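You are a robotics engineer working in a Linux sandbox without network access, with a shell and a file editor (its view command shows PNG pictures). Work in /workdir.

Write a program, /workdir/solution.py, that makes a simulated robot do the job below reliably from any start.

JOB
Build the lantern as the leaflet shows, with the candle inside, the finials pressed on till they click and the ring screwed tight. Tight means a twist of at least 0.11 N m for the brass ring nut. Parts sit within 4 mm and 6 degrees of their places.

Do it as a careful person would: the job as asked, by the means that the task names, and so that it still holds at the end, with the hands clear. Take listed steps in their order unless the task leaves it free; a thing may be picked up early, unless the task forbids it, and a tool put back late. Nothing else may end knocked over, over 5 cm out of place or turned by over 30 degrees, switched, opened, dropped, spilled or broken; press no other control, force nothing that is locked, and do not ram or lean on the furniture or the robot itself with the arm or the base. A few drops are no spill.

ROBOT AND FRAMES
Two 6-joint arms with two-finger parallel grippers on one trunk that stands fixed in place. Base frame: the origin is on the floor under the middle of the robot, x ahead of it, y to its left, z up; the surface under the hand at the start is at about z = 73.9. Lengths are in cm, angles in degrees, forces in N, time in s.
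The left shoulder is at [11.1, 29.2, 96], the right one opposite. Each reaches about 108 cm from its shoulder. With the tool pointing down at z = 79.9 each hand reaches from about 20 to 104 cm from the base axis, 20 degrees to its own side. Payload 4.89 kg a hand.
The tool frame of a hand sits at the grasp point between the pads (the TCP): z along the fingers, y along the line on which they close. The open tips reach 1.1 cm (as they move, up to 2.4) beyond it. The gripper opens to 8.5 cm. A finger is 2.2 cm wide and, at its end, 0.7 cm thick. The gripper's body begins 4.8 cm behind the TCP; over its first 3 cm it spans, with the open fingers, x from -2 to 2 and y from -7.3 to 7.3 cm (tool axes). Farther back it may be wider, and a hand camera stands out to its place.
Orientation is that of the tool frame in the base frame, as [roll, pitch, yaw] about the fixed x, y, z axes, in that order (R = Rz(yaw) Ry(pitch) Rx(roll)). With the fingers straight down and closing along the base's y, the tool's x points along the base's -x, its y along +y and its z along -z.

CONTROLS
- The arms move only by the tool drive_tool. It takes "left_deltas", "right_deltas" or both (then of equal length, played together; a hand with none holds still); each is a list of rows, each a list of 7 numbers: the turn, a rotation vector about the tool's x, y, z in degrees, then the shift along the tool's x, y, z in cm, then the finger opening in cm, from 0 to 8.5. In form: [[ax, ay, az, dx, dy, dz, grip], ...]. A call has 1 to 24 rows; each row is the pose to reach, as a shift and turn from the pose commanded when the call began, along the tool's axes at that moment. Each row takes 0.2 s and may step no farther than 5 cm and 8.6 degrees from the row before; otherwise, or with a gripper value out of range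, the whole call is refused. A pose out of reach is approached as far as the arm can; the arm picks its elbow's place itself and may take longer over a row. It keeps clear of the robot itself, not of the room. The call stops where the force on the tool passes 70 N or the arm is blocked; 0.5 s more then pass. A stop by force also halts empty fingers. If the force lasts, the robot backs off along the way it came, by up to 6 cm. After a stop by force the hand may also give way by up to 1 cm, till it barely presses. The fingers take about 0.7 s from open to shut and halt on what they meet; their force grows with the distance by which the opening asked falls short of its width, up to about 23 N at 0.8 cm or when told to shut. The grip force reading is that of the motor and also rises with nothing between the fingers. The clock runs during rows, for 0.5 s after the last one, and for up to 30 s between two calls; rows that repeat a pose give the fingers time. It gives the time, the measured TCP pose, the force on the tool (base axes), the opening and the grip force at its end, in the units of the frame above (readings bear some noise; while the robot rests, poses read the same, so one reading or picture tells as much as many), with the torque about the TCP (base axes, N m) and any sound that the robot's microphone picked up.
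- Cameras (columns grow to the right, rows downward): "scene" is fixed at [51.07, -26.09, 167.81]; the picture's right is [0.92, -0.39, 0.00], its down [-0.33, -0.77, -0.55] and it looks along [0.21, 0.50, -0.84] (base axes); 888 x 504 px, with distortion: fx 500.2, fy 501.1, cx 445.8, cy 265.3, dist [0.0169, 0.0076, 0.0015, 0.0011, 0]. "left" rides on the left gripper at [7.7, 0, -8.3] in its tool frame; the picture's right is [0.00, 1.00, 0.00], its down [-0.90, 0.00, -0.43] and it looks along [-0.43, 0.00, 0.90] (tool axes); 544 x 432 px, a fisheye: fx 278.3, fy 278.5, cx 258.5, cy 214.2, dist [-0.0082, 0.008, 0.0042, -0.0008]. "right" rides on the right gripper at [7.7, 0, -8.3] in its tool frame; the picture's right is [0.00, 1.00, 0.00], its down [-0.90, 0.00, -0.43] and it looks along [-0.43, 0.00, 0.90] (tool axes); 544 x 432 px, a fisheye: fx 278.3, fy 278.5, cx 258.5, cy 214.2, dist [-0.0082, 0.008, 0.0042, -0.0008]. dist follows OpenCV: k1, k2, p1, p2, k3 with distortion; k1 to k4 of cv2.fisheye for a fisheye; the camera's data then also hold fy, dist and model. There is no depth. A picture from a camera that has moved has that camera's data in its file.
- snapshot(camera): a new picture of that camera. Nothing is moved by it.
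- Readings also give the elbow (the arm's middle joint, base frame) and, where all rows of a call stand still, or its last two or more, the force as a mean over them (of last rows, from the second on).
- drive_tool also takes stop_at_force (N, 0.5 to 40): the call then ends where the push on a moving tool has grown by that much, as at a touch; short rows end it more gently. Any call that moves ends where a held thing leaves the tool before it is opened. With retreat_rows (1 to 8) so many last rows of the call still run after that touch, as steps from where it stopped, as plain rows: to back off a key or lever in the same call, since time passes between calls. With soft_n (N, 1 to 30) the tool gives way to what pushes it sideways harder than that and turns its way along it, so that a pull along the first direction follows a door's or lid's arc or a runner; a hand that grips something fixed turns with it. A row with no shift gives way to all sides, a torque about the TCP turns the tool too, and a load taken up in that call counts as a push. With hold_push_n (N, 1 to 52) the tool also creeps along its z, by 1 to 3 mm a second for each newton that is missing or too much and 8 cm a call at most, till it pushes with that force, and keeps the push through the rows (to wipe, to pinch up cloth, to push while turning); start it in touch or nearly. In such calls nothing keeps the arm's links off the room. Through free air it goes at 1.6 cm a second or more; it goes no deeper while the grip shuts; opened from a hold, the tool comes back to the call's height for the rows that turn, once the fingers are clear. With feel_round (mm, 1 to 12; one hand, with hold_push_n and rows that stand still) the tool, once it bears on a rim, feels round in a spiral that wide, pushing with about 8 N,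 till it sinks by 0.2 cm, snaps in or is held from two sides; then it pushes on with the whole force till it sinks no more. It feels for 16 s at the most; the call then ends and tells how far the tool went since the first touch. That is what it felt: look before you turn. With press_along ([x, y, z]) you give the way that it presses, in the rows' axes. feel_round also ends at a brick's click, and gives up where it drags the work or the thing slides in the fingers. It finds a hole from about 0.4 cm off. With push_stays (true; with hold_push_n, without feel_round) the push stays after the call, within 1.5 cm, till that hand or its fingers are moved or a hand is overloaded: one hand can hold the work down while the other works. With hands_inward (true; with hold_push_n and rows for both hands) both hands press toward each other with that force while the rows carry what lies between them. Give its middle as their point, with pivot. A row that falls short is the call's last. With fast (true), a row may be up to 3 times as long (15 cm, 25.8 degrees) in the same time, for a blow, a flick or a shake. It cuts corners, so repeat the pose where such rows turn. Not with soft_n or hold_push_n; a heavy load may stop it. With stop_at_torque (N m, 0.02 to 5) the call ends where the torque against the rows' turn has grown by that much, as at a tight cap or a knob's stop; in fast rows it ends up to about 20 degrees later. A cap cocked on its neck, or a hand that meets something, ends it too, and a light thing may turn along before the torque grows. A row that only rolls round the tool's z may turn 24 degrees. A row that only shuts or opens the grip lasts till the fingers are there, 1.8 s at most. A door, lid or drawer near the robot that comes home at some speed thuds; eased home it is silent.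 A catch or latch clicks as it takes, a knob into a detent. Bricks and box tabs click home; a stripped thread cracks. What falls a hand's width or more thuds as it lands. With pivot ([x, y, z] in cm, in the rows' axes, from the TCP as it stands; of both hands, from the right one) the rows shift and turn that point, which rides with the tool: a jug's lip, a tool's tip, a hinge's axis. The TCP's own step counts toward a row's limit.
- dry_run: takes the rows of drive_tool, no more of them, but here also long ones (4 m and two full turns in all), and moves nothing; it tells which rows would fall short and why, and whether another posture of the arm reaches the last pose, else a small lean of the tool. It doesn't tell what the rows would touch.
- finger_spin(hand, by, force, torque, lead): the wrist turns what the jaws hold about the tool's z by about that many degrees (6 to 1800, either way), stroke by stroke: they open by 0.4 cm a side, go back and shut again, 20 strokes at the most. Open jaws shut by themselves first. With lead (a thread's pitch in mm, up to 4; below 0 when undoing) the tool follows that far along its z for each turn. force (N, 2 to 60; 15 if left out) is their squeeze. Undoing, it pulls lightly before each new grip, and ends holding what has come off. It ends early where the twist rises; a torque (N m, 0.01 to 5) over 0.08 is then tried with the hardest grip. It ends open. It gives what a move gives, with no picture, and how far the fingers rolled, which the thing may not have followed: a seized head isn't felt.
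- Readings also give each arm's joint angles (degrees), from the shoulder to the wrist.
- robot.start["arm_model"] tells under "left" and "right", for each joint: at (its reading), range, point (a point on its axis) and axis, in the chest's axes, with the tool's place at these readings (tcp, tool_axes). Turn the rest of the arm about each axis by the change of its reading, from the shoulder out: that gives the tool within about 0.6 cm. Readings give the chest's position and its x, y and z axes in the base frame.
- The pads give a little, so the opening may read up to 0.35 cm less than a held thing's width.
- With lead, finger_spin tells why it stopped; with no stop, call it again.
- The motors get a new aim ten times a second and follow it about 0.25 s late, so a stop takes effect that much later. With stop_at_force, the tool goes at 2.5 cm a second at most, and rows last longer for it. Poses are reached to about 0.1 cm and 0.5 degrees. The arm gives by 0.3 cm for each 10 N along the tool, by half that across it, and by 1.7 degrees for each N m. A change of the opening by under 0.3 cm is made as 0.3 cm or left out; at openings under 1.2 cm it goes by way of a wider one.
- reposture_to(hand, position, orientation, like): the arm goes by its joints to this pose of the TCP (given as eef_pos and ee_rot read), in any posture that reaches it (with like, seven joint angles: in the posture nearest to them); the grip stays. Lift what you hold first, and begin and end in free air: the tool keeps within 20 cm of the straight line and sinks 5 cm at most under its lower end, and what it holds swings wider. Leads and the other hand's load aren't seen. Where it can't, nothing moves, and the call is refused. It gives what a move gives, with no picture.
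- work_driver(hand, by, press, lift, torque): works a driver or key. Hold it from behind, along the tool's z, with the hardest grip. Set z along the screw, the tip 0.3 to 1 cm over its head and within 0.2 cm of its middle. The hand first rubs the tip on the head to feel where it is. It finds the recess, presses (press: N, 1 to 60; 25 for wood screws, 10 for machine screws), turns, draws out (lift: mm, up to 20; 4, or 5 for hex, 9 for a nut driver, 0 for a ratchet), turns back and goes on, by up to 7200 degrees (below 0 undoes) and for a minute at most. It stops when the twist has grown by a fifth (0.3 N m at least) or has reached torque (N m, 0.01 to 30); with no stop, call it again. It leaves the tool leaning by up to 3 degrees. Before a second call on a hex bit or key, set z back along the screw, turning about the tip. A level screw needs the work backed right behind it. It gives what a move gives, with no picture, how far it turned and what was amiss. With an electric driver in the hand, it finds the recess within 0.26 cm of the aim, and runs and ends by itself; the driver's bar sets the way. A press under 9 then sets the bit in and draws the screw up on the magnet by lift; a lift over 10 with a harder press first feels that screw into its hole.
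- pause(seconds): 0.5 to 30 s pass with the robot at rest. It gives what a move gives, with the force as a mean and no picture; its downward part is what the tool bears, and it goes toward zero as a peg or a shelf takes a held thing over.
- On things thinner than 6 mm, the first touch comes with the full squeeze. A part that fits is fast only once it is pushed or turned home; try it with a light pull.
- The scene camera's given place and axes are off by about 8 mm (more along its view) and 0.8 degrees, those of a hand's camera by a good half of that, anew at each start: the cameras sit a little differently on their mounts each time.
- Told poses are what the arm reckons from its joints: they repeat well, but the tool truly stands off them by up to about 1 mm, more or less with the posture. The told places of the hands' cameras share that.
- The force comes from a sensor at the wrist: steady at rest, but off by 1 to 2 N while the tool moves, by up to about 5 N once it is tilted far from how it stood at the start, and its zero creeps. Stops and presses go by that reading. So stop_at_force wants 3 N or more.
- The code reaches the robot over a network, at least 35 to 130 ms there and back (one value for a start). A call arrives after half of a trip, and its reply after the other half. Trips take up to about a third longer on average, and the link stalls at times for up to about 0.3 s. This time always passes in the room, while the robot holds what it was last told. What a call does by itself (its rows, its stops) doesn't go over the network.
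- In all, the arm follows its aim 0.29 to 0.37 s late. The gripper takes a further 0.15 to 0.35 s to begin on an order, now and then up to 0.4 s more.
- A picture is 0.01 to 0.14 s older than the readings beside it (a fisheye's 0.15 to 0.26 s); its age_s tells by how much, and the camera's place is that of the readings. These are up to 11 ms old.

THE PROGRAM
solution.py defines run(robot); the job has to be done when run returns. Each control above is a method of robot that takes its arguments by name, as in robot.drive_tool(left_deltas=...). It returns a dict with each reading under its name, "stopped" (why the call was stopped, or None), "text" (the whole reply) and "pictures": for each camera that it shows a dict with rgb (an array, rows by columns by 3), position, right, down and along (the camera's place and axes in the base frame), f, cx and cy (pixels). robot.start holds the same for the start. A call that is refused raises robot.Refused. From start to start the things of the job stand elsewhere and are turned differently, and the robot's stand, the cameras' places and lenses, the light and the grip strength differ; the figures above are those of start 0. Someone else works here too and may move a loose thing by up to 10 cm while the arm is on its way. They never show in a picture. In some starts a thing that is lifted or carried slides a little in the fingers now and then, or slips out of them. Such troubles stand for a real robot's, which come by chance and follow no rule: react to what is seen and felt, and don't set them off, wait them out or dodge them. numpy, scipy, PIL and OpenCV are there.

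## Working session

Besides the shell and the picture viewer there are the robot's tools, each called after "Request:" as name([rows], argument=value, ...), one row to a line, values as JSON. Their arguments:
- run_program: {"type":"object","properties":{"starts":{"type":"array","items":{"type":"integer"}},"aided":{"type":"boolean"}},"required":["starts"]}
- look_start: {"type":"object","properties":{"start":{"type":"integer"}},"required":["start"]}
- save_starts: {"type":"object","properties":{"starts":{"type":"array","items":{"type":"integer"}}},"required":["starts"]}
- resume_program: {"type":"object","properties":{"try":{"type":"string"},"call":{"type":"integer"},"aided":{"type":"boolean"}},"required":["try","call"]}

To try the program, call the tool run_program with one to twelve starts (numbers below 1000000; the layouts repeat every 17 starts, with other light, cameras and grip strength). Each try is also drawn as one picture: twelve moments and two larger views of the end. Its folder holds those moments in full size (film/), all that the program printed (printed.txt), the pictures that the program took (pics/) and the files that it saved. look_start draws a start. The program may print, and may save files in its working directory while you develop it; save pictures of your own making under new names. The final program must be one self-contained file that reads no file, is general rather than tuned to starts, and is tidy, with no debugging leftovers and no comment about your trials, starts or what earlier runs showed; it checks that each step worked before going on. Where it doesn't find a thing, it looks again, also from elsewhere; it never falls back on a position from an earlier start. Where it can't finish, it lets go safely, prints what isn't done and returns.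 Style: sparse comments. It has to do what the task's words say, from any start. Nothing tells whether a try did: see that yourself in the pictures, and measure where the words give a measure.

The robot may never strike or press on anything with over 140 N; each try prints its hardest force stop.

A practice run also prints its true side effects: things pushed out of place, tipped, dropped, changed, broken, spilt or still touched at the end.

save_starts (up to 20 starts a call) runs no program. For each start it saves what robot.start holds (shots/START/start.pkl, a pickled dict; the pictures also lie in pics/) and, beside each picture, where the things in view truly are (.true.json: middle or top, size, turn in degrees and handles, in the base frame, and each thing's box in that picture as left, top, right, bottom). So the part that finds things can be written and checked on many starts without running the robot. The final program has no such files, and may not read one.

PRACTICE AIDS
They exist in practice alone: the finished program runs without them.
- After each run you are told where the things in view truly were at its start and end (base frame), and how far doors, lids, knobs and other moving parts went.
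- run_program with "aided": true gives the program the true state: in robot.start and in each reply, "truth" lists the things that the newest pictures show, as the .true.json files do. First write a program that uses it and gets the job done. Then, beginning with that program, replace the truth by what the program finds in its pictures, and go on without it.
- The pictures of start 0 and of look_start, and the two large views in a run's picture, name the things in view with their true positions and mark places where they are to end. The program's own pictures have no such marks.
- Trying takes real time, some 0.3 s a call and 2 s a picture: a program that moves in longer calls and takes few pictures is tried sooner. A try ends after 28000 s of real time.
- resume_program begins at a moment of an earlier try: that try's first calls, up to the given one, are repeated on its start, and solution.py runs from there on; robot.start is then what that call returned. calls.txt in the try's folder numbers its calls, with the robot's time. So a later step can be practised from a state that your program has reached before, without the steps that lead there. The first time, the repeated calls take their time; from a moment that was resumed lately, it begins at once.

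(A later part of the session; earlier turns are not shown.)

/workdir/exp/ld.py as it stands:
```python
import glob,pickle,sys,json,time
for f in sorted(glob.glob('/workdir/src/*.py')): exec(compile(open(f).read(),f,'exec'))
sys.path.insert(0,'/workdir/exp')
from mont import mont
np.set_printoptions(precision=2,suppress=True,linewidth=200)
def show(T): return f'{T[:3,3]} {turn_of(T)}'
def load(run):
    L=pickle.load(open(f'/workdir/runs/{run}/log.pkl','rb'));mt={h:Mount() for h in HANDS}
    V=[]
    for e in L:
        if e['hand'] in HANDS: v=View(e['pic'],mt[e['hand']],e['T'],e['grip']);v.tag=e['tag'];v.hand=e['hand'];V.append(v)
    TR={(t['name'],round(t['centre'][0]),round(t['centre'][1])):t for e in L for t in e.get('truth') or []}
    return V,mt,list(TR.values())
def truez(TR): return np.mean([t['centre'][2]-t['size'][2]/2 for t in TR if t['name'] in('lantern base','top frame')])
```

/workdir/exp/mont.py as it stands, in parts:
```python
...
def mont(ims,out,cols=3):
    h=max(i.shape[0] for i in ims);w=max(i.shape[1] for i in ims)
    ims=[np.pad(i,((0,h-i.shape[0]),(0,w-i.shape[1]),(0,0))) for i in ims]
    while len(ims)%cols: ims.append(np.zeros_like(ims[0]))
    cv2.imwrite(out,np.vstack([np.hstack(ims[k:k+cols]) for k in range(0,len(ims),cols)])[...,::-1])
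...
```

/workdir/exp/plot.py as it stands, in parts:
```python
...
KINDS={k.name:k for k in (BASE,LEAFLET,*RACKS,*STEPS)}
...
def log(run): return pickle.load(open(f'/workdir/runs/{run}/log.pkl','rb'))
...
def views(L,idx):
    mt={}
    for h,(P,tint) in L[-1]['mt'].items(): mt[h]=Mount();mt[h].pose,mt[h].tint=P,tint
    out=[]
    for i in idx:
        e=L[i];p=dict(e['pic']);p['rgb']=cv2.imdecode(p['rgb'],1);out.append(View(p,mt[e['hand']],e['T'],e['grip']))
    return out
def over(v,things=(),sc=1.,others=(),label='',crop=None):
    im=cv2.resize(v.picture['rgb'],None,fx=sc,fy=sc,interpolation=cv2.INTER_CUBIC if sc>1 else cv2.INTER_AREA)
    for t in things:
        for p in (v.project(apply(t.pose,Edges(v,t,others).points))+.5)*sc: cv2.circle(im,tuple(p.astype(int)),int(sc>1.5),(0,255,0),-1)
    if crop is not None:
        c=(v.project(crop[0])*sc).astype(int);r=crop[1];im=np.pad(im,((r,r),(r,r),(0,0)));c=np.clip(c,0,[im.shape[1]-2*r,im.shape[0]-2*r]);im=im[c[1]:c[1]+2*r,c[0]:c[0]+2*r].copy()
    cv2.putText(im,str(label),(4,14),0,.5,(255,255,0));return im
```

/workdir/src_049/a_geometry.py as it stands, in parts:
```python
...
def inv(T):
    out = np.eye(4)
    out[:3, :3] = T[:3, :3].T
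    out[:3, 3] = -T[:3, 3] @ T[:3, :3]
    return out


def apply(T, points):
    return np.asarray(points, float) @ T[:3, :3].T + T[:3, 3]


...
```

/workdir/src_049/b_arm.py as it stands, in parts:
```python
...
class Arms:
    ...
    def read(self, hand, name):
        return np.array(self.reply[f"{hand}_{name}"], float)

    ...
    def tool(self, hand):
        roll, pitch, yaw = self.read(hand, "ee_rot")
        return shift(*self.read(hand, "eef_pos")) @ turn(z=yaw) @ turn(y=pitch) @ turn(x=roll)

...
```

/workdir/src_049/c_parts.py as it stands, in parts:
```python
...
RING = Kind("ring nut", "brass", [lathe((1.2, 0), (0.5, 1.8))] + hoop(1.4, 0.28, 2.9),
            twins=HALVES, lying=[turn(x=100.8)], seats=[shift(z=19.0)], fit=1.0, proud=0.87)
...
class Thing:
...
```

View /workdir/v/a.png

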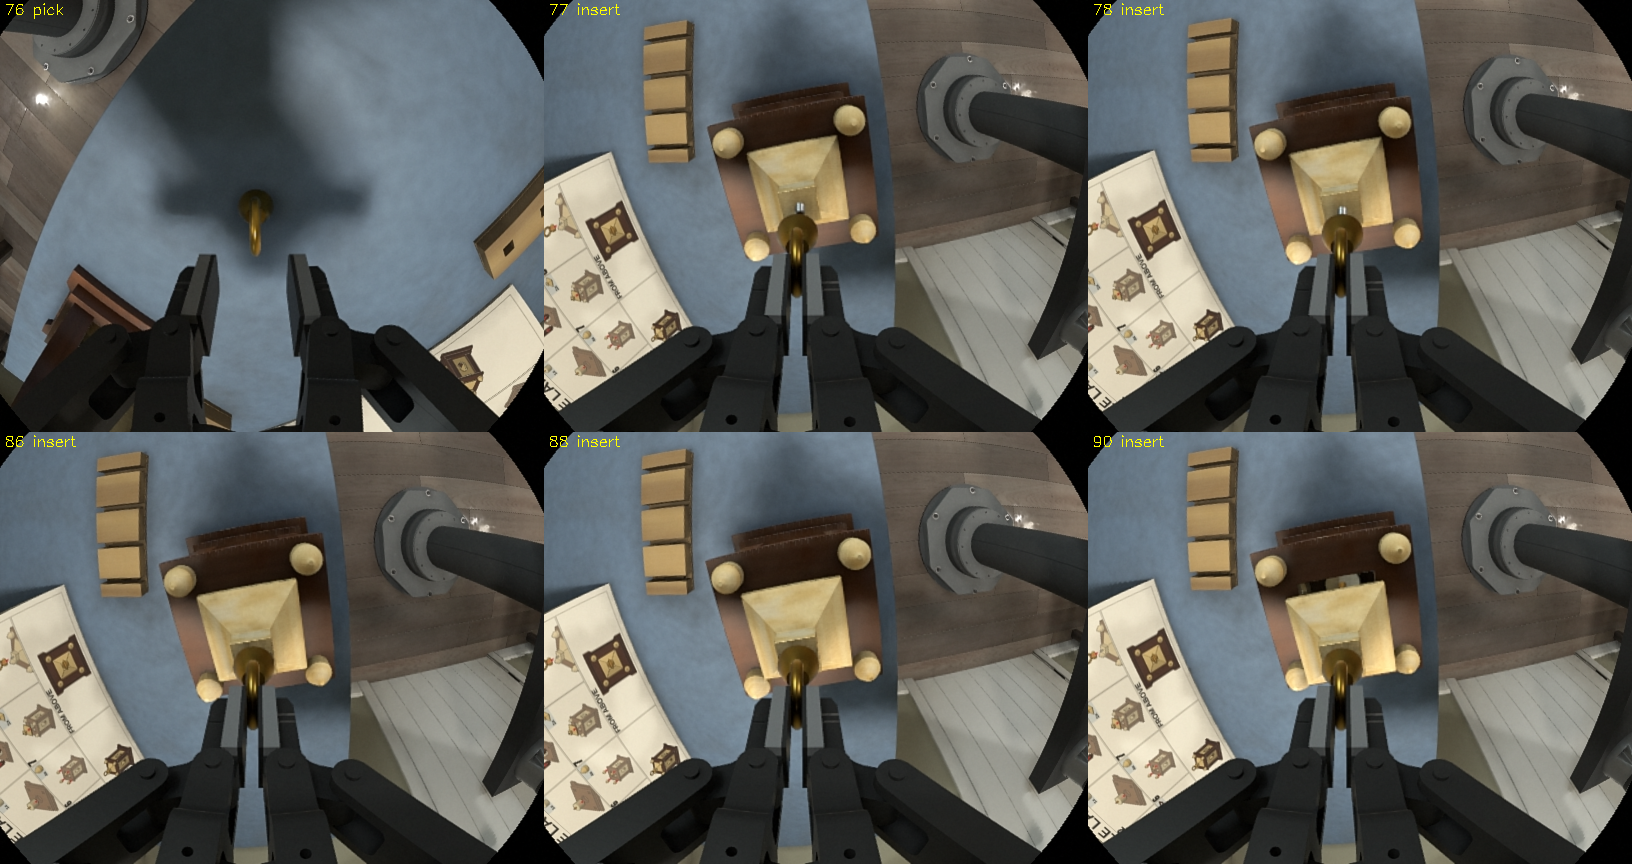

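```bash
cd /workdir && cat > exp/t58.py <<'E'
exec(open('/workdir/exp/plot.py').read())
ims=[]
for run,idx in (('049_start228',(77,78,85)),('049_start227',(75,)),('049_start226',(77,)),('049_start221',(77,))):
    L=log(run)
    for i,v in zip(idx,views(L,idx)):
        e=L[i+1] if L[i+1]['load'] else L[i]
        (k,g),=e['load'].values()
        t=Thing(RING,v.tool@inv(g));print(run,i,inv(g)[:3,3],L[i]['table'][0][2,3])
        ims.append(over(v,[t],4,label=f'{run} {i}',crop=(apply(v.tool,[0,0,3]),260)))
mont(ims,'v/a.png',3)
E
python exp/t58.py; cat src/c_parts.py
```

```text
049_start228 77 [-0.  -0.   5.4] 73.04565496353558
049_start228 78 [0.03 0.   5.41] 73.04565496353558
049_start228 85 [ 0.04 -0.01  5.42] 73.04565496353558
049_start227 75 [0.  0.  4.4] 73.45686572161283
049_start226 77 [0.  0.  4.4] 74.96374608549249
049_start221 77 [0.  0.  4.4] 74.46686572161282


# ---------------------------------------------------------------- the kit

QUARTERS = turns(2, np.arange(4) * 90.0)
HALVES = QUARTERS[::2]
ALL_ROUND = turns(2, np.arange(24) * 15.0)
AS_IS = QUARTERS[:1]


def four(corners):
    return [apply(T, corners) for T in QUARTERS]


def hoop(radius, wire, height, pieces=20):
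    section = apply(shift(x=radius), lathe((wire, 0), sides=14))
    cuts = [apply(shift(z=height) @ turn(y=360 * k / pieces), section) for k in range(pieces + 1)]
    return [np.vstack(pair) for pair in zip(cuts, cuts[1:])]


class Kind:
    """A sort of thing: its shape, the turns that leave it the same, how else it can lie and its seats on the base.

    It enters a seat from the height fit, and the hand brings it down to the height proud."""

    def __init__(self, name, colour, solids, cuts=(), twins=AS_IS, lying=(), seats=(), fit=0.0, proud=0.0):
        self.name, self.colour, self.shape = name, colour, Shape(solids, cuts)
        self.twins, self.seats, self.fit, self.proud = twins, list(seats), fit, proud
        self.rests = [shift(z=-apply(T, self.shape.corners)[:, 2].min()) @ T for T in (np.eye(4), *lying)]


BASE = Kind("base", "dark", [block(7.2, 7.2, (0, 1)), block(6.2, 6.2, (1, 2.4))],
            four(block(0.68, 0.68, (1, 2.4)) + [4.4, 4.4, 0]) + [lathe((2.04, 1), (2.04, 2.4))]
            + [apply(T @ shift(z=0.5) @ turn(z=90) @ turn(x=90), slab([(5, 7.2), (4.2, 6.5)], 0.5)) for T in HALVES],
            twins=QUARTERS)
CANDLE = Kind("candle", "white", [lathe((1.7, 0), (1.9, 0.2), (1.9, 3.8)),
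                                  lathe((0.25, 3.8), (0.38, 4.4), (0.05, 5.6), sides=16)],
              twins=ALL_ROUND, lying=[turn(x=90)], seats=[shift(z=1.0)], fit=1.4)
POST = Kind("post", "dark", [np.vstack([block(0.45, 0.45, (0, 0.2)), block(0.6, 0.6, (0.2, 1.3))]),
                             block(1.1, 1.1, (1.3, 12.5)), lathe((0.4, 12.5), (0.4, 14.25), (0.28, 14.4), sides=20)],
            [block((0.6, 1.1), 0.4, (1.3, 12.5)), block(0.4, (0.6, 1.1), (1.3, 12.5))],
            lying=turn(x=90) @ QUARTERS, seats=QUARTERS @ shift(-4.4, -4.4, 1.1), fit=1.3)
PANEL = Kind("panel", "pale", [slab([(3.5, 0), (3.7, 0.2), (3.7, 11)], 0.3)],
             [slab([(2.59, 11), (1.3, 9.8)], 0.3), slab([(1.45, 4.2), (1.75, 3.8), (1.3, 3.1), (0, 2.4)], 0.3),
              slab([(0, 7.9), (0.9, 7.5), (1.55, 6.8), (1.75, 5.8), (1.45, 4.2)], 0.3)],
             twins=HALVES, lying=[turn(x=90)], seats=QUARTERS @ shift(0, 4.4, 2.4), fit=11.2)
FRAME = Kind("top frame", "dark", [block(6, 6, (0, 1))],
             [block(2.93, 2.93, (0, 1))] + four(lathe((0.51, 0), (0.51, 1), sides=24) + [4.4, 4.4, 0]),
             twins=QUARTERS, seats=[shift(z=13.6)], fit=1.9)
FINIAL = Kind("finial", "pale", [lathe((0.99, 0), (1.05, 0.12), (1.05, 1.2), (0.61, 2.0), (0.1, 2.68))],
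              [lathe((0.48, 0), (0.4, 1.0), sides=20)],
              twins=ALL_ROUND, lying=[turn(x=113.5), turn(x=90)],
              seats=QUARTERS @ shift(4.4, 4.4, 14.6), fit=0.9, proud=0.4)
ROOF = Kind("roof", "pale", [block(2.8, 2.8, (0, 0.7)),
                             np.vstack([block(3.4, 3.4, (0.7, 1.2)), block(1.2, 1.2, (1.2, 3.6))]),
                             block(1.2, 1.2, (3.6, 5.1)), lathe((0.3, 5.1), (0.3, 6.1), sides=16)],
            twins=QUARTERS, lying=[turn(x=119.4)], seats=[shift(z=13.9)], fit=0.7)
RING = Kind("ring nut", "brass", [lathe((1.2, 0), (0.5, 1.8))] + hoop(1.4, 0.28, 2.9),
            twins=HALVES, lying=[turn(x=100.8)], seats=[shift(z=19.0)], fit=1.0, proud=0.87)
POST_RACK = Kind("post rack", "oak", [block(2.5, 11, (0, 1.8))], twins=HALVES,
                 seats=[shift(0, y, 0.5) for y in (-8.4, -2.8, 2.8, 8.4)])
PANEL_RACK = Kind("panel rack", "oak", [block(3, 9, (0, 2.6))], twins=HALVES,
                  seats=[shift(0, y, 0.6) for y in (-6.9, -2.3, 2.3, 6.9)])
LEAFLET = Kind("leaflet", "white", [np.vstack([block((0, 21), 21, 0), block((14.4, 14.6), 21, (26, 26))])])
LEAFLET.shape.boxes = Boxes.around([block((0, 20), 21, (0, 30))], 0.7).at(turn(y=29))
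# Logarithms of red over green and of green over blue, against the table's colour.
HUES = {"dark": (0.9, 0.65), "pale": (0.57, 1.0), "brass": (0.64, 1.35), "white": (0.34, 0.5)}
# Turns end for end that leave a part looking much the same.
REVERSED = {POST: shift(z=13.8) @ turn(z=90) @ turn(x=180), PANEL: shift(z=11) @ DOWN, FRAME: shift(z=1) @ DOWN}
ROUND = (CANDLE, FINIAL, RING)
RACKS = {POST_RACK: POST, PANEL_RACK: PANEL}
LARGE = (LEAFLET, BASE, *RACKS, FRAME)
STEPS = (CANDLE, POST, PANEL, FRAME, FINIAL, ROOF, RING)


class Thing:
    def __init__(self, kind, pose):
        self.kind, self.pose = kind, pose

    @property
    def centre(self):
        return apply(self.pose, self.kind.shape.centre)

    @property
    def boxes(self):
        return self.kind.shape.boxes.at(self.pose)

    @property
    def ridges(self):
        return apply(self.pose, self.kind.shape.edge_samples[0])

    @property
    def upset(self):
        """Whether it rests otherwise than such things do when laid out."""
        return abs(self.pose[2, 2] - self.kind.rests[self.kind in (FINIAL, RING)][2, 2]) > 0.2

    @property
    def tilted(self):
        return self.kind not in ROUND and self.pose[2, 2] < 0.99

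    def level(self, table):
        """Lays it on the table if it nearly rests there, and tells whether it does."""
        ways = [rest @ twin for rest in self.kind.rests for twin in self.kind.twins]
        rest = max(ways, key=lambda T: T[2, :3] @ self.pose[2, :3])
        foot, corners = self.pose @ inv(rest), self.kind.shape.corners
        pose = shift(*foot[:2, 3], table.height) @ turn(z=bearing(foot[:3, 0])) @ rest
        if rests := norm(apply(pose, corners) - apply(self.pose, corners)).max() < 0.4:
            self.pose = pose
        return rests

    def backed(self, tools, distance):
        """Tool poses drawn back from it: straight up, or along the fingers if it is tilted."""
        return tools @ shift(z=-distance) if self.tilted else shift(z=distance) @ tools

    def distance(self, points):
        return self.kind.shape.distance(apply(inv(self.pose), points))

    def entry(self, eye, points):
        back = inv(self.pose)
        return self.kind.shape.entry(apply(back, eye), apply(back, points))

    def hides(self, eye, points):
        return self.entry(eye, points) < 1
```

View /workdir/v/a.png

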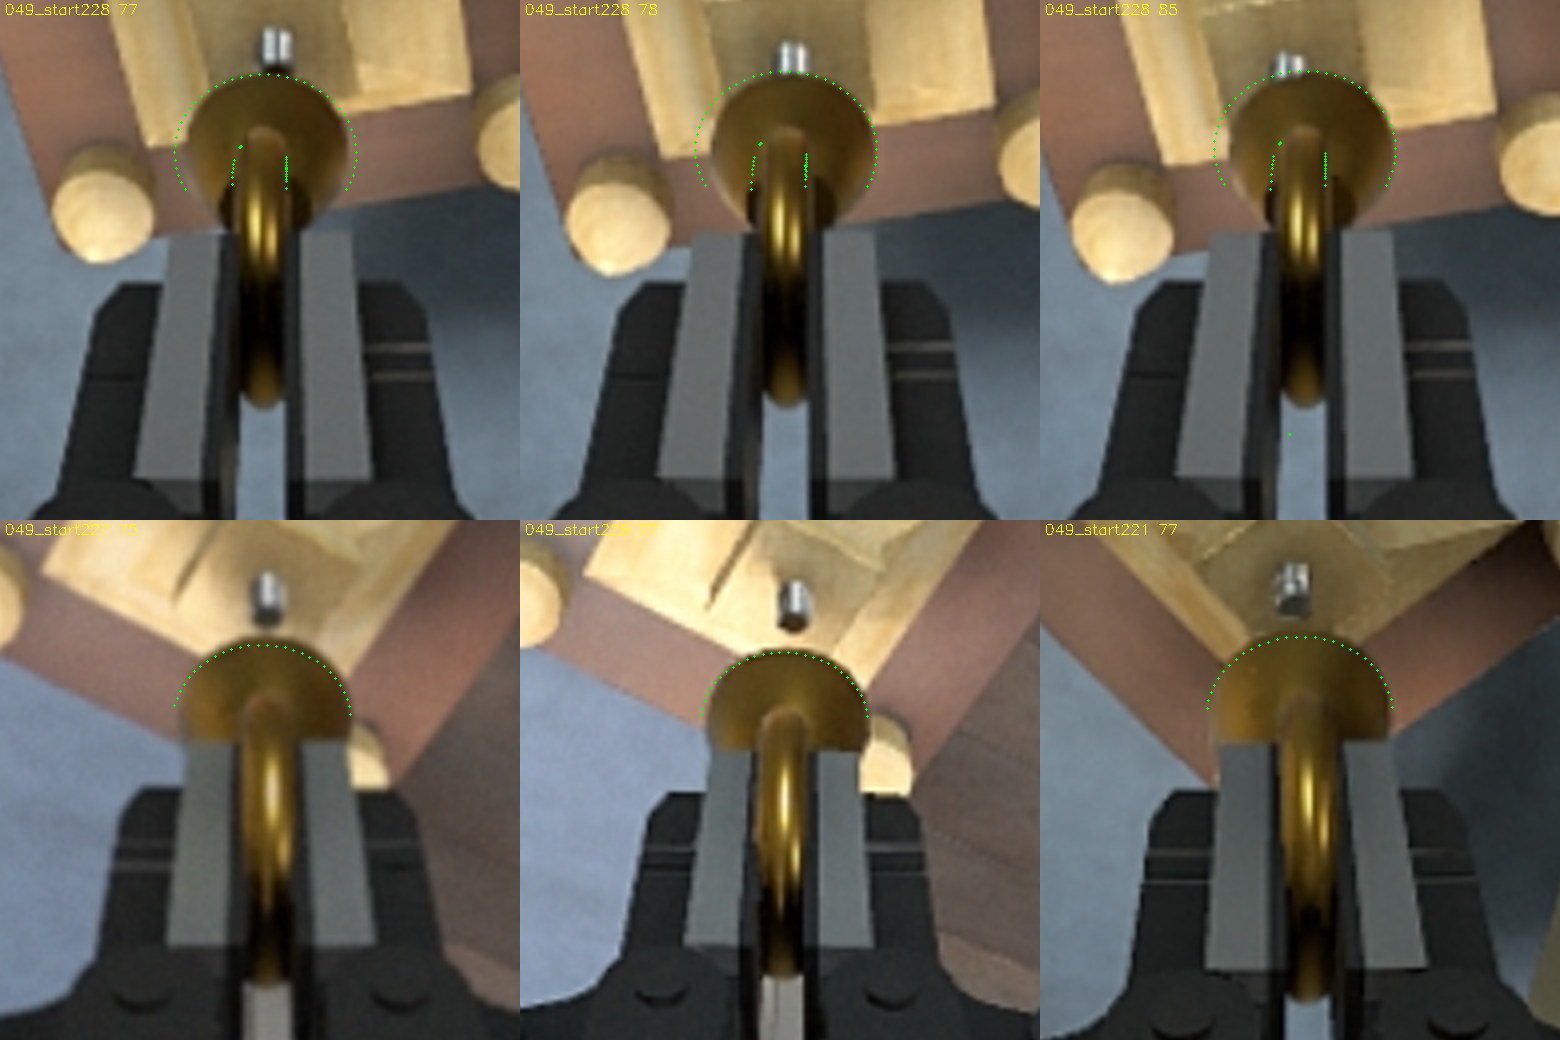

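```bash
cd /workdir && grep -n "^MOVE\|Setback" runs/049_start224/printed.txt | cut -c1-130 | head -16; awk '/^MOVE/{c++; buf=""; n=0} {buf=buf"\n"$0} /grip/{n++; if(n==4){print buf; p=c; next}} c==p && p>0 && n<9{print}' runs/049_start224/printed.txt | cut -c1-110;  for s in 225 226; do awk '/^MOVE/{c++; buf=""; n=0} {buf=buf"\n"$0} /grip/{n++; if(n==4){print buf; p=c; next}} c==p && p>0 && n<9{print}' runs/049_start$s/printed.txt | cut -c1-110; done
```

```text
10:MOVE t93.7 c43 ring nut left cost 3.7 lean 0/0 [71. -1. 75.]->[66. 29. 75.] relay
14:MOVE t146.8 c54 base left cost 4.0 lean 0/0 [88.  6. 75.]->[72.  3. 74.] relay
18:MOVE t171.3 c65 candle left cost 4.0 lean 0/0 [74. 20. 77.]->[72.  3. 75.] 
25:MOVE t195.5 c78 post left cost 3.5 lean 0/0 [88. 37. 82.]->[77. -1. 75.] 
27:Setback: a part slipped out of the fingers.
30:MOVE t227.9 c96 post left cost 3.5 lean 0/0 [88. 43. 82.]->[77. -1. 75.] 
37:MOVE t254.5 c109 post left cost 3.5 lean 0/0 [87. 31. 82.]->[77.  8. 75.] 
44:MOVE t280.9 c123 post left cost 3.5 lean 0/0 [88. 37. 82.]->[68. -1. 75.] 
51:MOVE t310.1 c137 post left cost 4.0 lean 10/10 [89. 48. 82.]->[68.  8. 75.] 
53:Setback: a part slipped out of the fingers.
96:Setback: the post does not go in.
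148:MOVE t554.2 c302 post left cost 10.7 lean 0/0 [96. 41. 75.]->[81. 18. 75.] relay
152:MOVE t585.0 c314 post left cost 7.0 lean 50/40 [76. 23. 75.]->[68.  8. 75.] 
153:  #84Setback: the post is not where it was.
160:MOVE t646.6 c343 post left cost 6.9 lean 50/40 [76. 23. 75.]->[68.  8. 75.] 
161:  #98Setback: the post is not where it was.

MOVE t310.1 c137 post left cost 4.0 lean 10/10 [89. 48. 82.]->[68.  8. 75.] 
  #36  place [-0.04  0.03 -0.01] 0.3 [0.63]
Setback: a part slipped out of the fingers.
  #37  grip [ 0.05 -0.02 -0.39][-0.1 -0.1 -0. ] [0.58]
  lantern [-0.07 -0.2   0.  ] 0.1 0.74 0.74
   c149 at_forc4 STOP d[0.11 0.02 4.01] z89.77 F[-1.  0.  4.] M-0.02 w0.79 
  #38  grip [-0.3  -0.02  1.88][0.2 0.2 0. ] [0.55]
  lantern [-0.04  0.21  0.  ] 0.5 0.77 0.77
   c153 at_forc4 STOP d[ 0.01 -0.06  2.1 ] z89.77 F[ 0. -0.  1.] M0.01 w0.79 
  #39  grip [-0.    0.02 -0.01][0.  0.2 0. ] [0.61]
  lantern [ 0.03 -0.17  0.  ] 0.1 0.75 0.75
   c157 at_forc4 STOP d[-0.01  0.06  2.13] z89.79 F[ 0. -1.  1.] M0.0 w0.79 
  #40  grip [ 0.   -0.01  0.02][ 0.  -0.3  0. ] [0.56]
  lantern [ 0.1  -0.07  0.  ] 0.3 0.71 0.71
   c161 at_forc4 STOP d[ 0.03 -0.04  2.12] z89.80 F[ 0. -0.  1.] M0.01 w0.79 
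  #41  grip [-0.11  0.01  0.6 ][-0.1 -0.  -0. ] [0.59]
  lantern [-0.06 -0.03  0.  ] 0.2 0.73 0.73
   c165 at_forc4 STOP d[-0.   -0.    1.51] z89.79 F[ 1. -0.  1.] M0.05 w0.79 
  #42  grip [ 0.34 -0.01 -1.89][-0.   0.2 -0. ] [0.52]
  lantern [-0.17  0.01  0.  ] 0.0 0.71 0.71
   c169 at_forc4 STOP d[0.03 0.02 3.42] z89.79 F[-1.  0.  3.] M-0.03 w0.79 
  #43  grip [-0.31 -0.    1.86][0.1 0.5 0. ] [0.62]
  lantern [-0.02 -0.02  0.  ] 0.0 0.73 0.73
   c173 at_forc4 STOP d[0.   0.01 1.52] z89.78 F[ 0. -1.  1.] M0.01 w0.79 
  #44  grip [ 0.29  0.02 -1.78][-0.1 -0.1  0. ] [0.55]
  lantern [ 0.2  -0.02 -0.  ] 0.4 0.76 0.76
   c177 at_forc4 STOP d[ 0.01 -0.01  3.33] z89.78 F[ 0. -1.  4.] M0.03 w0.79 

MOVE t331.1 c136 post left cost 13.2 lean 15/75 [79. 31. 74.]->[90. 42. 74.] relay
  #40  place [ 0.01  0.05 -0.  ] 0.2 [0.85]
  #41  grip [ 0.44  0.01 -0.38][-0.  -0.   0.2] [0.41]
  lantern [ 0.28 -0.27  0.07] 0.6 0.96 0.0
   c147 at_forc4 STOP d[-0.06 -0.02  1.42] z89.35 F[ 0. -4. -1.] M0.53 w0.8 
  #42  grip [-0.96  0.    1.12][-0.1  0.7  0.1] [0.64]
  lantern [-0.15  0.05  0.06] 0.2 0.94 0.0
   c151 at_forc4 STOP d[0.02 0.01 2.  ] z89.31 F[ 2. -4. -0.] M0.5 w0.8 
  #43  grip [ 0.92 -0.01 -1.04][ 0.  -0.7 -0.1] [0.47]
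  lantern [-0.17  0.23 -0.01] 0.4 0.98 0.8
   c155 at_forc4 STOP d[0.02 0.01 1.42] z89.36 F[ 2. -4. -0.] M0.46 w0.8 
  #44  grip [-0.17  0.01  0.14][-0.  -1.3  0.2] [0.73]
  lantern [ 0.03 -0.05  0.05] 0.0 0.97 0.8
   c159 at_forc4 STOP d[0.01 0.04 1.46] z89.37 F[ 2. -3. -1.] M0.43 w0.8 
  #45  grip [ 0.21 -0.01 -0.22][ 0.   1.3 -0.2] [0.41]
  lantern [ 0.11 -0.07 -0.03] 0.3 0.92 0.5
   c163 at_forc4 STOP d[ 0.   -0.01  1.34] z89.33 F[ 1. -4. -0.] M0.47 w0.8 
  #46  grip [-0.34  0.02  0.4 ][ 0.1 -0.7 -0. ] [0.86]
  lantern [ 0.01 -0.07  0.03] 0.0 0.88 0.0
   c167 at_forc4 STOP d[0.05 0.01 0.26] z88.08 F[ 2. -3. -0.] M0.37 w0.8 


MOVE t547.2 c241 finial left cost 8.7 lean 42/72 [81. 23. 76.]->[ 79. -20.  90.] 
  #56  place [-0.21  0.15 -0.  ] 0.9 [0.67]
  #57  grip [0.1  0.   0.01][-0.7  0.4 -0.8] [0.75]
  lantern [0.05 0.16 0.01] 0.9 0.88 0.6
   c254 at_forc4 STOP d[-0.03 -0.03  1.13] z92.25 F[0. 1. 1.] M-0.06 w2.09 
  felt [ 0.23 -0.   -0.43]
   c256 at_forc4 STOP d[0.01 0.05 0.64] z92.30 F[0. 1. 1.] M-0.09 w2.09 
  #58  grip [ 0.28  0.02 -0.24][-0.1 -0.4  1.7] [0.83]
  lantern [0.24 0.01 0.01] 1.3 0.9 0.43
   c260 at_forc4 STOP d[ 0.02 -0.06  1.03] z92.25 F[1. 1. 0.] M-0.05 w2.09 
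  felt [ 0.18 -0.   -0.33]
   c262 at_forc4 STOP d[-0.01  0.03  0.63] z92.27 F[0. 1. 1.] M-0.09 w2.09 
  #59  grip [ 0.26 -0.01 -0.26][ 0.3 -0.7 -0.2] [0.78]
  lantern [ 0.16 -0.03  0.01] 1.5 0.89 0.48
   c266 at_forc4 STOP d[0.   0.01 1.  ] z92.22 F[0. 1. 1.] M-0.06 w2.09 
  felt [ 0.16  0.   -0.3 ]
   c268 at_forc4 STOP d[0.04 0.01 0.62] z92.23 F[1. 0. 1.] M-0.03 w2.09 
  #60  grip [ 0.24 -0.01 -0.25][ 1.  -0.2  0.2] [0.76]
  lantern [-0.22 -0.04  0.02] 1.4 0.9 0.46
   c272 at_forc4 STOP d[-0.04 -0.01  0.96] z92.19 F[1. 1. 1.] M-0.09 w2.09 
  felt [ 0.14  0.   -0.26]
  #61  seated True [0.85] [-0.03 -0.03  0.03] 0.1
  #62  lantern [-0.17 -0.07 -0.06] 0.8 0.95 0.92
   c283 at_forc5 STOP d[0.04 0.   0.65] z94.81 F[-0.  0.  1.] M0.0 w0.0 
   c284 push_n15  d[ 0.03  0.04 -0.1 ] z94.71 F[-1. -1. 15.] M0.0 w0.0 
   c285 push_n26  d[ 0.04 -0.01 -0.12] z94.59 F[-1. -1. 26.] M0.0 w0.0 snap
```

```bash
cd /workdir && sed -n 25,29p runs/049_start224/printed.txt | cut -c1-200; sed -n 93,175p runs/049_start224/printed.txt | grep -v lantern | cut -c1-120; cat > exp/t58.py <<'E'
exec(open('/workdir/exp/plot.py').read())
ims=[]
for run,idx in eval(sys.argv[1]):
    L=log(run)
    for i,v in zip(idx,views(L,idx)):
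        e=L[i+1] if L[i+1]['load'] else L[i]
        (k,g),=e['load'].values()
        t=Thing(KINDS[e['things'][k][0]],v.tool@inv(g));print(run,i,inv(g)[:3,3],L[i]['table'][0][2,3])
        ims.append(over(v,[t],float(sys.argv[2]),label=f'{run} {i}',crop=(apply(v.tool,[0,0,4]),260)))
mont(ims,'v/a.png',3)
E
python exp/t58.py "(('049_start224',(37,38,41)),('049_start225',(41,42,44)))" 2
```

```text
MOVE t195.5 c78 post left cost 3.5 lean 0/0 [88. 37. 82.]->[77. -1. 75.] 
  #22  place [ 0.01  0.04 -0.01] 0.4 [0.61]
Setback: a part slipped out of the fingers.
SEARCHED 227.9 27 missing []

  #50  grip [ 0.26 -0.02 -1.6 ][ 0.1  0.  -0. ] [0.55]
   c201 at_forc4 STOP d[0.04 0.04 3.4 ] z89.77 F[-1.  0.  3.] M-0.02 w0.79 
Setback: the post does not go in.
  #51  grip [0.03 0.01 0.01][-0.1  0.1 -0. ] [0.56]
   c207 at_forc4 STOP d[0.15 0.05 4.66] z91.03 F[-1. -1.  3.] M0.0 w0.79 
  #52  grip [ 0.   -0.01  0.  ][ 0. -0.  0.] [0.52]
   c211 at_forc4 STOP d[ 0.07 -0.15  4.67] z91.04 F[-0. -1.  4.] M-0.02 w0.79 
  #53  grip [ 0.11 -0.02 -0.71][-0.1  0.  -0. ] [0.48]
   c215 at_forc4 STOP d[ 0.03 -0.12  5.36] z91.01 F[-2. -2.  6.] M-0.01 w0.79 
  #54  grip [-0.41 -0.01  2.35][0.2 0.2 0. ] [0.45]
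   c219 at_forc4 STOP d[ 0.01 -0.03  2.99] z91.02 F[ 0. -1.  1.] M0.01 w0.79 
  #55  grip [ 0.01  0.01 -0.  ][-0.   0.1  0. ] [0.51]
   c223 at_forc4 STOP d[-0.02  0.03  3.  ] z91.03 F[ 1. -0.  1.] M0.0 w0.79 
  #56  grip [ 0.41 -0.02 -2.34][-0.1 -0.4 -0. ] [0.47]
   c227 at_forc4 STOP d[ 0.06 -0.22  5.32] z90.97 F[-1. -1.  5.] M0.01 w0.79 
  #57  grip [-0.44  0.02  2.37][-0.1 -0.3  0. ] [0.31]
   c231 at_forc4 STOP d[-0.07 -0.06  2.93] z90.99 F[-0. -1.  2.] M-0.01 w0.79 
  #58  grip [ 0.37  0.02 -2.38][ 0.1 -0.1  0. ] [0.23]
   c235 at_forc4 STOP d[ 0.05 -0.11  5.33] z90.98 F[-1. -1.  6.] M-0.01 w0.79 
  #59  grip [-0.09  0.    0.6 ][-0.1 -0.  -0. ] [0.29]
   c239 at_forc4 STOP d[ 0.05 -0.1   4.72] z90.97 F[-1. -1.  4.] M0.0 w0.79 
  #60  grip [ 0.    0.01 -0.  ][-0.   0.1 -0. ] [0.27]
   c243 at_forc4 STOP d[ 0.11 -0.25  4.68] z90.93 F[ 0. -1.  4.] M0.0 w0.79 
  #61  grip [-0.28  0.02  1.68][-0.1  0.1 -0. ] [0.34]
   c247 at_forc4 STOP d[-0.04 -0.05  2.98] z90.93 F[ 1. -0.  2.] M0.0 w0.79 
  #62  grip [ 0.03 -0.02 -0.07][ 0.1 -0.3  0. ] [0.34]
   c251 at_forc4 STOP d[-0.01 -0.1   3.03] z90.91 F[-0. -0.  2.] M0.0 w0.79 
  #63  grip [-0.01  0.02  0.1 ][-0.   0.1  0. ] [0.33]
   c255 at_forc4 STOP d[-0.06 -0.03  2.92] z90.90 F[-0. -0.  1.] M0.01 w0.79 
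  #64  grip [ 0.37 -0.   -2.3 ][-0.1  0.2 -0. ] [0.28]
   c259 at_forc4 STOP d[ 0.06 -0.35  5.22] z90.87 F[-2. -2.  6.] M0.02 w0.79 
   c261 at_forc4 STOP d[-0.01 -0.05 16.69] z90.87 F[ 0. -0.  1.] M0.01 w0.79 
  ident top frame [ 74.7 -14.5  74.7] 1.0 0.81
  ident roof [ 75.4 -35.7  77.2] 1.0 0.93
  ident post [95.6 41.4 75.3] 0.0 0.73
  ident ring nut [65.8 27.2 74.9] -0.2 0.8
  ident post [95.6 41.4 75.3] 0.0 0.82
  fallen post [95.6 41.4 75.3] [-0.11 -0.99 -0.01] 0.84 78
SEARCHED 554.2 83 missing []

MOVE t554.2 c302 post left cost 10.7 lean 0/0 [96. 41. 75.]->[81. 18. 75.] relay
  #83  place [ 0.03 -0.03  0.  ] 0.3 [0.68]
   c312 at_forc4 STOP d[-0.  -0.   0.3] z76.78 F[ 0. -0.  1.] M0.01 w2.2 

MOVE t585.0 c314 post left cost 7.0 lean 50/40 [76. 23. 75.]->[68.  8. 75.] 
  #84Setback: the post is not where it was.
  ident post [76.  23.4 75.3] 0.0 0.8
  ident post [76.  23.3 75.3] 0.0 0.77
  fallen post [76.  23.4 75.3] [-0.72  0.69 -0.01] 0.81 94
  fallen post [76.  23.4 75.5] [-0.72  0.69 -0.  ] 0.75 94
SEARCHED 646.6 98 missing []

MOVE t646.6 c343 post left cost 6.9 lean 50/40 [76. 23. 75.]->[68.  8. 75.] 
  #98Setback: the post is not where it was.
  ident post [76.  23.4 75.3] 0.0 0.79
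  ident post [76.  23.3 75.3] 0.0 0.77
  fallen post [76.1 23.4 75.4] [-0.72  0.69 -0.  ] 0.81 108
  fallen post [76.  23.4 75.4] [-0.72  0.69 -0.  ] 0.81 108
SEARCHED 729.4 116 missing []

MOVE t729.4 c381 post left cost 10.0 lean 50/40 [76. 23. 75.]->[68.  8. 75.] 
  #116  place [ 1.24 -1.4  -0.  ] 0.3 [0.53]
  #117  place [-0.    0.04 -0.  ] 0.2 [0.51]
  #118  grip [ 0.11 -0.   -0.03][0.  0.5 0. ] [0.46]
  #119  seated True [0.85] [ 0.05  0.05 -0.  ] 2.6

MOVE t772.2 c404 panel right cost 3.8 lean 0/0 [ 91. -26.  80.]->[77.  3. 77.] 
049_start224 37 [-1.88  0.01 11.24] 74.18325540565816
049_start224 38 [-2.14 -0.05 13.12] 74.18325540565816
049_start224 41 [-2.26 -0.03 13.73] 74.18325540565816
049_start225 41 [13.67  0.04  4.88] 73.23808379420562
049_start225 42 [12.75  0.07  5.84] 73.23808379420562
049_start225 44 [13.38  0.1   5.39] 73.23808379420562
```

View /workdir/v/a.png

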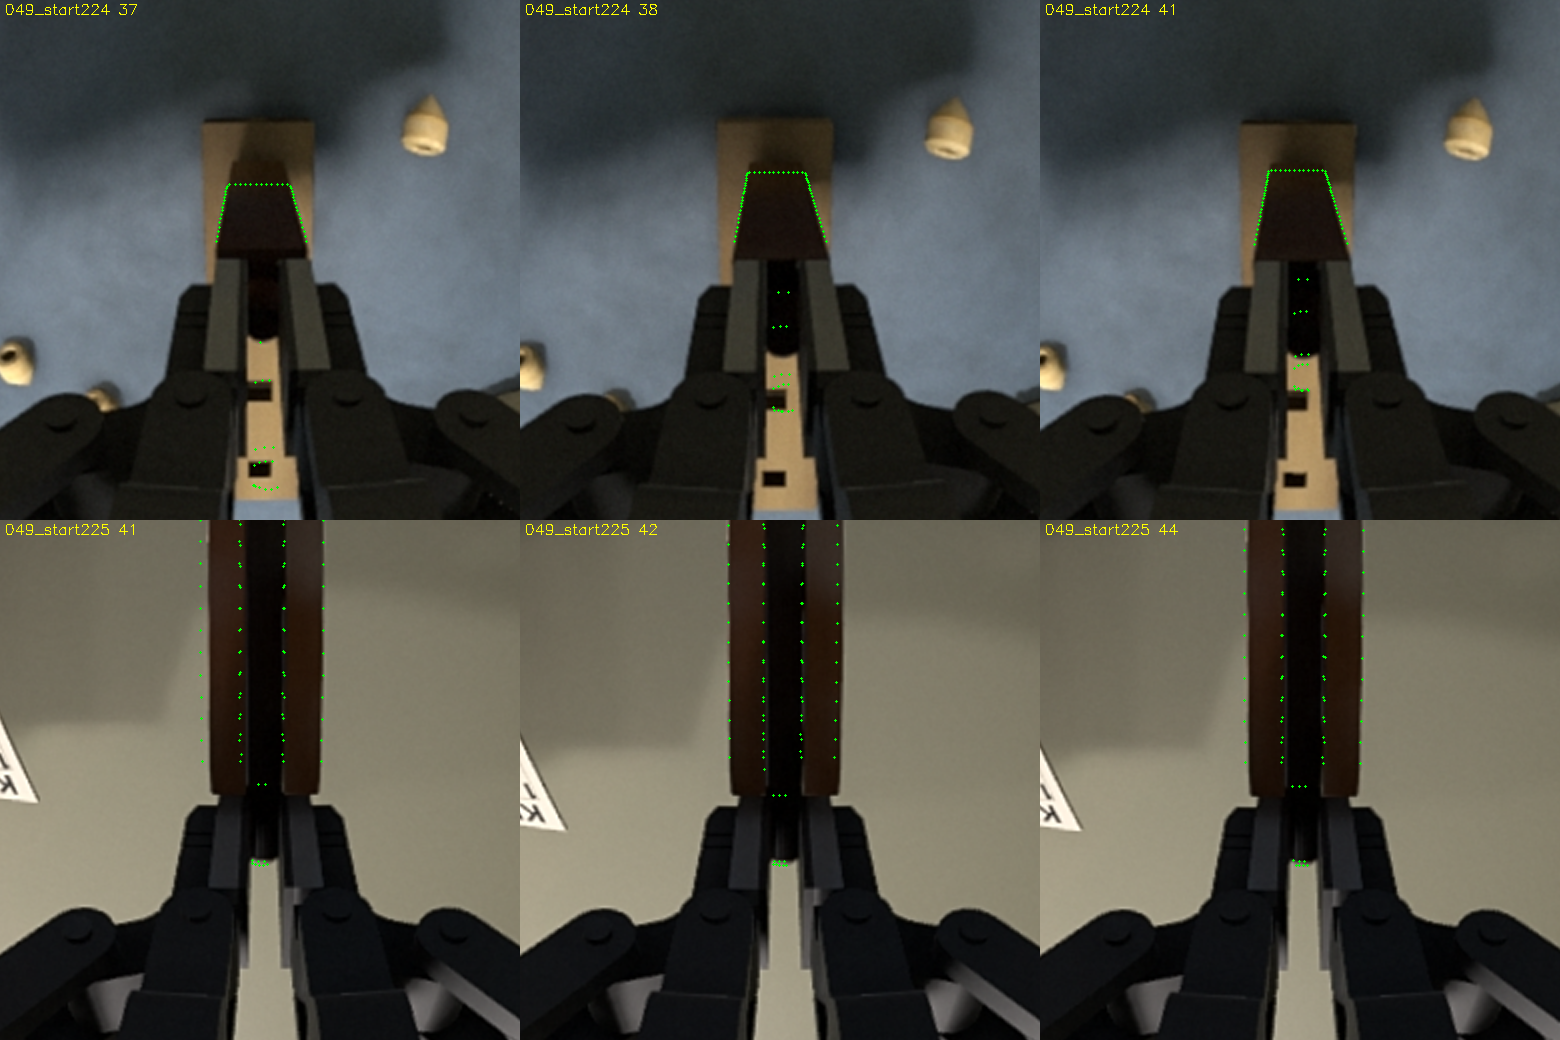

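```bash
cd /workdir && sed -n 1,110p src/g_moves.py; grep -n "class Arms" -A95 src/b_arm.py
```

```text
class Hold:
    """Grips at one place of a part: tool poses in its frame, tilted about the line on which the fingers close.

    A pad entry tells where the place lies on the pads: off their middle, and behind their ends."""

    def __init__(self, kind, place, yaws, width, opening, tilts, pads, cost=0.0, seats=True):
        self.width, self.opening, self.seats = width, opening, seats
        self.boxes = fingers(width, opening).boxes
        grips = list(itertools.product(yaws, tilts, pads + [(-off, depth) for off, depth in pads if off]))
        poses = np.array([place @ turn(z=yaw) @ DOWN @ turn(y=tilt) @ shift(off, 0, depth - fingertip(width))
                          for yaw, tilt, (off, depth) in grips])
        costs = np.array([cost + 0.4 / min(depth, 1.1 - abs(off)) + 0.2 / depth for _, _, (off, depth) in grips])
        palm = HAND_BODY + Boxes.around([block(2.0, 7.3, (-9.3, -4.8))], 0.3)
        free = palm.at(poses).clearance(kind.shape.boxes) > 0
        free &= [fingers(width + 0.7, opening).distance(apply(inv(T), kind.shape.corners)).min() > 0 for T in poses]
        self.poses, self.costs = poses[free], costs[free]


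def fan(limit, step):
    return np.arange(-limit, limit + 1, step)


def lying(kind, height):
    """A level frame on the axis of a lying part, its y across it."""
    return placed(inv(kind.rests[1]) @ turn(z=90), UP * height)


SIDES = (0, 90, 180, 270)
ASKEW, MORE_ASKEW = (-25, 25, 155, 205), (-55, 55, 125, 235)
HOLDS = {
    BASE: [Hold(BASE, shift(0, -3.96, 1.85), (0, 180), 4.5, 6.2, fan(30, 10), [(0, 0.6), (0.5, 0.4)])],
    CANDLE: [Hold(CANDLE, shift(z=2.8), [0], 3.8, 5.8, fan(75, 15), [(0, 1.1), (0.2, 0.7)])],
    POST: [Hold(POST, shift(z=11), SIDES, 2.2, 3.8, fan(90, 10), [(0, 1.6), (0, 0.9), (0.4, 0.6)]),
           *[Hold(POST, shift(z=z), SIDES, 2.2, 3.8, fan(150, 15), [(0, 0.8)], 1, False) for z in (2.4, 5.3, 8.2)],
           Hold(POST, shift(z=13.7), SIDES, 0.8, 1.8, fan(105, 15), [(0, 0.7)], 2, False),
           Hold(POST, shift(z=0.1), SIDES, 1.2, 2.2, fan(180, 15), [(0, 0.7)], 2, False)],
    PANEL: [Hold(PANEL, shift(z=8.9), [0], 0.6, 2.2, fan(40, 8), [(0, 1.5), (0, 0.8)]),
            *[Hold(PANEL, shift(2.4, 0, z), (0, 180), 0.6, 2.2, fan(180, 20), [(0, 0.8)], 1, False)
              for z in (1.5, 5.5, 9)],
            *[Hold(PANEL, shift(z=z), [90], 7.4, 8.5, fan(140, 10), [(0, 0.8), (0, 0.22), (0.9, 0.13)], 1, False)
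              for z in (2, 4.5, 7, 9.5)]],
    FRAME: [Hold(FRAME, shift(0, 4.46, 0.5), (0, 180), 3.1, 5.0, fan(24, 8), [(0, 0.38), (0.4, 0.28), (0.7, 0.22)])],
    FINIAL: [Hold(FINIAL, shift(z=1.25), [0], 2.1, 3.4, fan(136, 8), [(0, 0.85), (0.3, 0.6), (0.33, 0.48)]),
             Hold(FINIAL, lying(FINIAL, 1.15), ASKEW, 2.3, 3.6, fan(48, 12), [(0, 0.9), (0.6, 0.6)], 1, False),
             Hold(FINIAL, lying(FINIAL, 1.15), MORE_ASKEW, 2.5, 3.8, fan(48, 12), [(0, 0.9), (0.6, 0.6)], 4, False)],
    ROOF: [Hold(ROOF, shift(z=4.4), [0], 2.4, 4.4, fan(30, 10), [(0, 0.7)]),
           Hold(ROOF, shift(z=4.4), [0], 2.4, 4.4, fan(96, 8), [(0.4, 0.7), (0.5, 0.35)], 1),
           *[Hold(ROOF, shift(x, 0, 0.95), [0], 6.8, 8.5, fan(150, 15), [(0, 0.8), (0.5, 0.6)], 1, False)
             for x in (-1, 1)]],
    RING: [Hold(RING, shift(z=3.6), [0], 0.55, 3.0, [0], [(0, 1.6)]),
           Hold(RING, lying(RING, 0.1), (0, 180), 2.3, 4.4, fan(45, 9), [(0, 0.9), (0, 0.42), (0.15, 0.55)], 0, False),
           Hold(RING, lying(RING, 0.1), ASKEW, 2.3, 3.6, fan(45, 9), [(0.15, 0.55), (0.6, 0.7)], 2, False)],
}
LANTERN = Boxes.around([block(7.2, 7.2, (0, 2.4)), block(6, 6, (0, 17))])
HOVER = 5.0
STANDING_DROP = 1.4  # the fingers reach below the ring's foot while they stand it up
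Move = collections.namedtuple("Move", "cost part hand hold grip goal seats", defaults=[None] * 5)


def strain(q):
    """A cost for postures near the ends of the joints' ranges."""
    slack = np.minimum(q - JOINT_LOW, JOINT_HIGH - q) / [10, 10, 16, 15, 25, 15]
    return np.nan_to_num((np.maximum(1 - slack, 0) ** 2).sum(-1) * 2, nan=np.inf)


class Stop:
    """A pose of a part on its way, with the cost and the best twin for each grip of each hand there."""

    def __init__(self, spaces, kind, pose, seat=False):
        self.pose, part, lift = pose, Thing(kind, pose), kind.fit + 2.5 if seat else HOVER
        self.grips, costs, twins = [], [], []
        for space, hold in itertools.product(spaces, HOLDS[kind]):
            tools = pose @ kind.twins @ hold.poses[:, None]
            lean, skew = angle(tools[..., :3, 2], -UP), abs(tools[..., 2, 1])
            usable = (lean < 105) & (skew < (0.8 if part.tilted else 0.3)) & (hold.seats or not seat)
            camera_under = np.maximum(-tools[..., 2, 0], 0) ** 2
            cost = np.where(usable, lean / 40 + 8 * skew + 13 * seat * camera_under, np.inf)
            way = [shift(z=height) @ tools for height in (0, lift, *np.arange(1.5, lift - 1, 2.5))]
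            for count, poses in enumerate(way + [part.backed(tools, back) for back in (2, HOVER) if part.tilted]):
                live = np.isfinite(cost)
                q = joints_for(space.hand, poses[live])
                room = space.room(q, hold.boxes)
                cost[live] += np.where(room > (0 if seat else -0.5), (room < 0) * (2 - 10 * room), np.inf)
                if count < 2:
                    cost[live] += strain(q) / 2 + np.maximum(1 - room, 0) ** 2
            self.grips += [(space.hand, hold, grip) for grip in hold.poses]
            costs.append(cost.min(1) + hold.costs / 2)
            twins.append(kind.twins[cost.argmin(1)])
        self.costs, self.twins = np.hstack(costs), np.vstack(twins)


class Bench:
    """What stands where on the table, and how to get a part from one place to another."""

    def __init__(self, table, things, home=None):
        self.table, self.things, self.built, self.shunned = table, things, [], []
        self.home = home or {hand: self.home_of(hand) for hand in HANDS}

    def home_of(self, hand):
        """The posture in which an arm waits while the other one works."""
        q = np.array([[pan, -12, 112, 100, 90, 0] for pan in range(-15, 50, 5)], float)
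        return q[arm_boxes(hand, q)[0].clearance(self.table.boxes() + self.clutter(), 4.0).argmax()]

    def space(self, hand, but):
        """Where a hand may work: not at or just under the waiting arm."""
        waiting = whole_arm(OTHER[hand], self.home[OTHER[hand]], OPEN_HAND, ELBOW_ROOM + 1)
        return Space(hand, self.table, self.clutter(but) + waiting + waiting.at(shift(z=-8)))

85:class Arms:
86-    def __init__(self, robot):
87-        self.robot, self.reply = robot, robot.start
88-        self.grip = {hand: min(self.width(hand), WIDE_OPEN) for hand in HANDS}
89-        self.heard = ""
90-
91-    def read(self, hand, name):
92-        return np.array(self.reply[f"{hand}_{name}"], float)
93-
94-    def width(self, hand):
95-        return float(self.read(hand, "grip_width"))
96-
97-    def joints(self, hand):
98-        return np.delete(self.read(hand, "joint angles"), 2)
99-
100-    def tool(self, hand):
101-        roll, pitch, yaw = self.read(hand, "ee_rot")
102-        return shift(*self.read(hand, "eef_pos")) @ turn(z=yaw) @ turn(y=pitch) @ turn(x=roll)
103-
104-    def call(self, control, **arguments):
105-        try:
106-            self.reply = getattr(self.robot, control)(**arguments)
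107-        except self.robot.Refused as refusal:
108-            raise Failed(f"a move was refused: {refusal}") from None
109-        self.heard += str(self.reply.get("heard", ""))
110-
111-    def drive(self, hand, poses, rest=0, **options):
112-        """Takes the tool through the poses; tells why it stopped early, if it did."""
113-        poses = list(poses) + [poses[-1]] * rest
114-        size = int(np.ceil(len(poses) / np.ceil(len(poses) / 23)))
115-        for first in range(0, len(poses), size):
116-            here, part = self.tool(hand), poses[first:first + size]
117-            steps = [inv(here) @ T for T in between(here, part[0], 4.9, 8.5) + part[1:]]
118-            rows = [[*turn_of(T).tolist(), *T[:3, 3].tolist(), float(self.grip[hand])] for T in steps]
119-            self.call("drive_tool", **{f"{hand}_deltas": rows}, **options)
120-            stopped = self.reply["stopped"] or ""
121-            if "left the tool" in stopped:
122-                raise Dropped("a part slipped out of the fingers")
123-            if "blocked" in stopped or "limit" in stopped:
124-                raise Failed(f"the {hand} arm did not get there: {stopped}")
125-            if stopped:
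126-                return stopped
127-            distance, swing = gap(self.tool(hand), part[-1])
128-            if any("out of reach" in key for key in self.reply) and (distance > 1 or swing > 4):
129-                raise Failed(f"the {hand} arm fell short")
130-        return None
131-
132-    def line(self, hand, goal, step=2.0, **options):
133-        return self.drive(hand, between(self.tool(hand), goal, step, 8.0), **options)
134-
135-    def follow(self, hand, route, rest=0):
136-        """Goes by the joints from corner to corner of a route, easing at each."""
137-        poses = []
138-        for a, b in zip(route, route[1:]):
139-            share = np.linspace(0, 1, 61)
140-            tools = tool_at(hand, a + share[:, None] * (b - a))
141-            length, swing = gap(tools[1:], tools[:-1])
142-            effort = np.r_[0, np.cumsum(np.maximum(length / 4.7, swing / 8.2))]
143-            if effort[-1] > 0.02:
144-                steps = np.cumsum([0.5] + [1] * int(effort[-1]) + [0.4, 0.1])
145-                share = np.interp(steps / steps[-1] * effort[-1], effort, share)
146-                poses += list(tool_at(hand, a + share[:, None] * (b - a)))
147-        if poses:
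148-            self.drive(hand, poses, rest)
149-
150-    def jaws(self, hand, opening):
151-        self.grip[hand] = opening
152-        self.drive(hand, [self.tool(hand)], rest=1)
153-        return self.width(hand)
```

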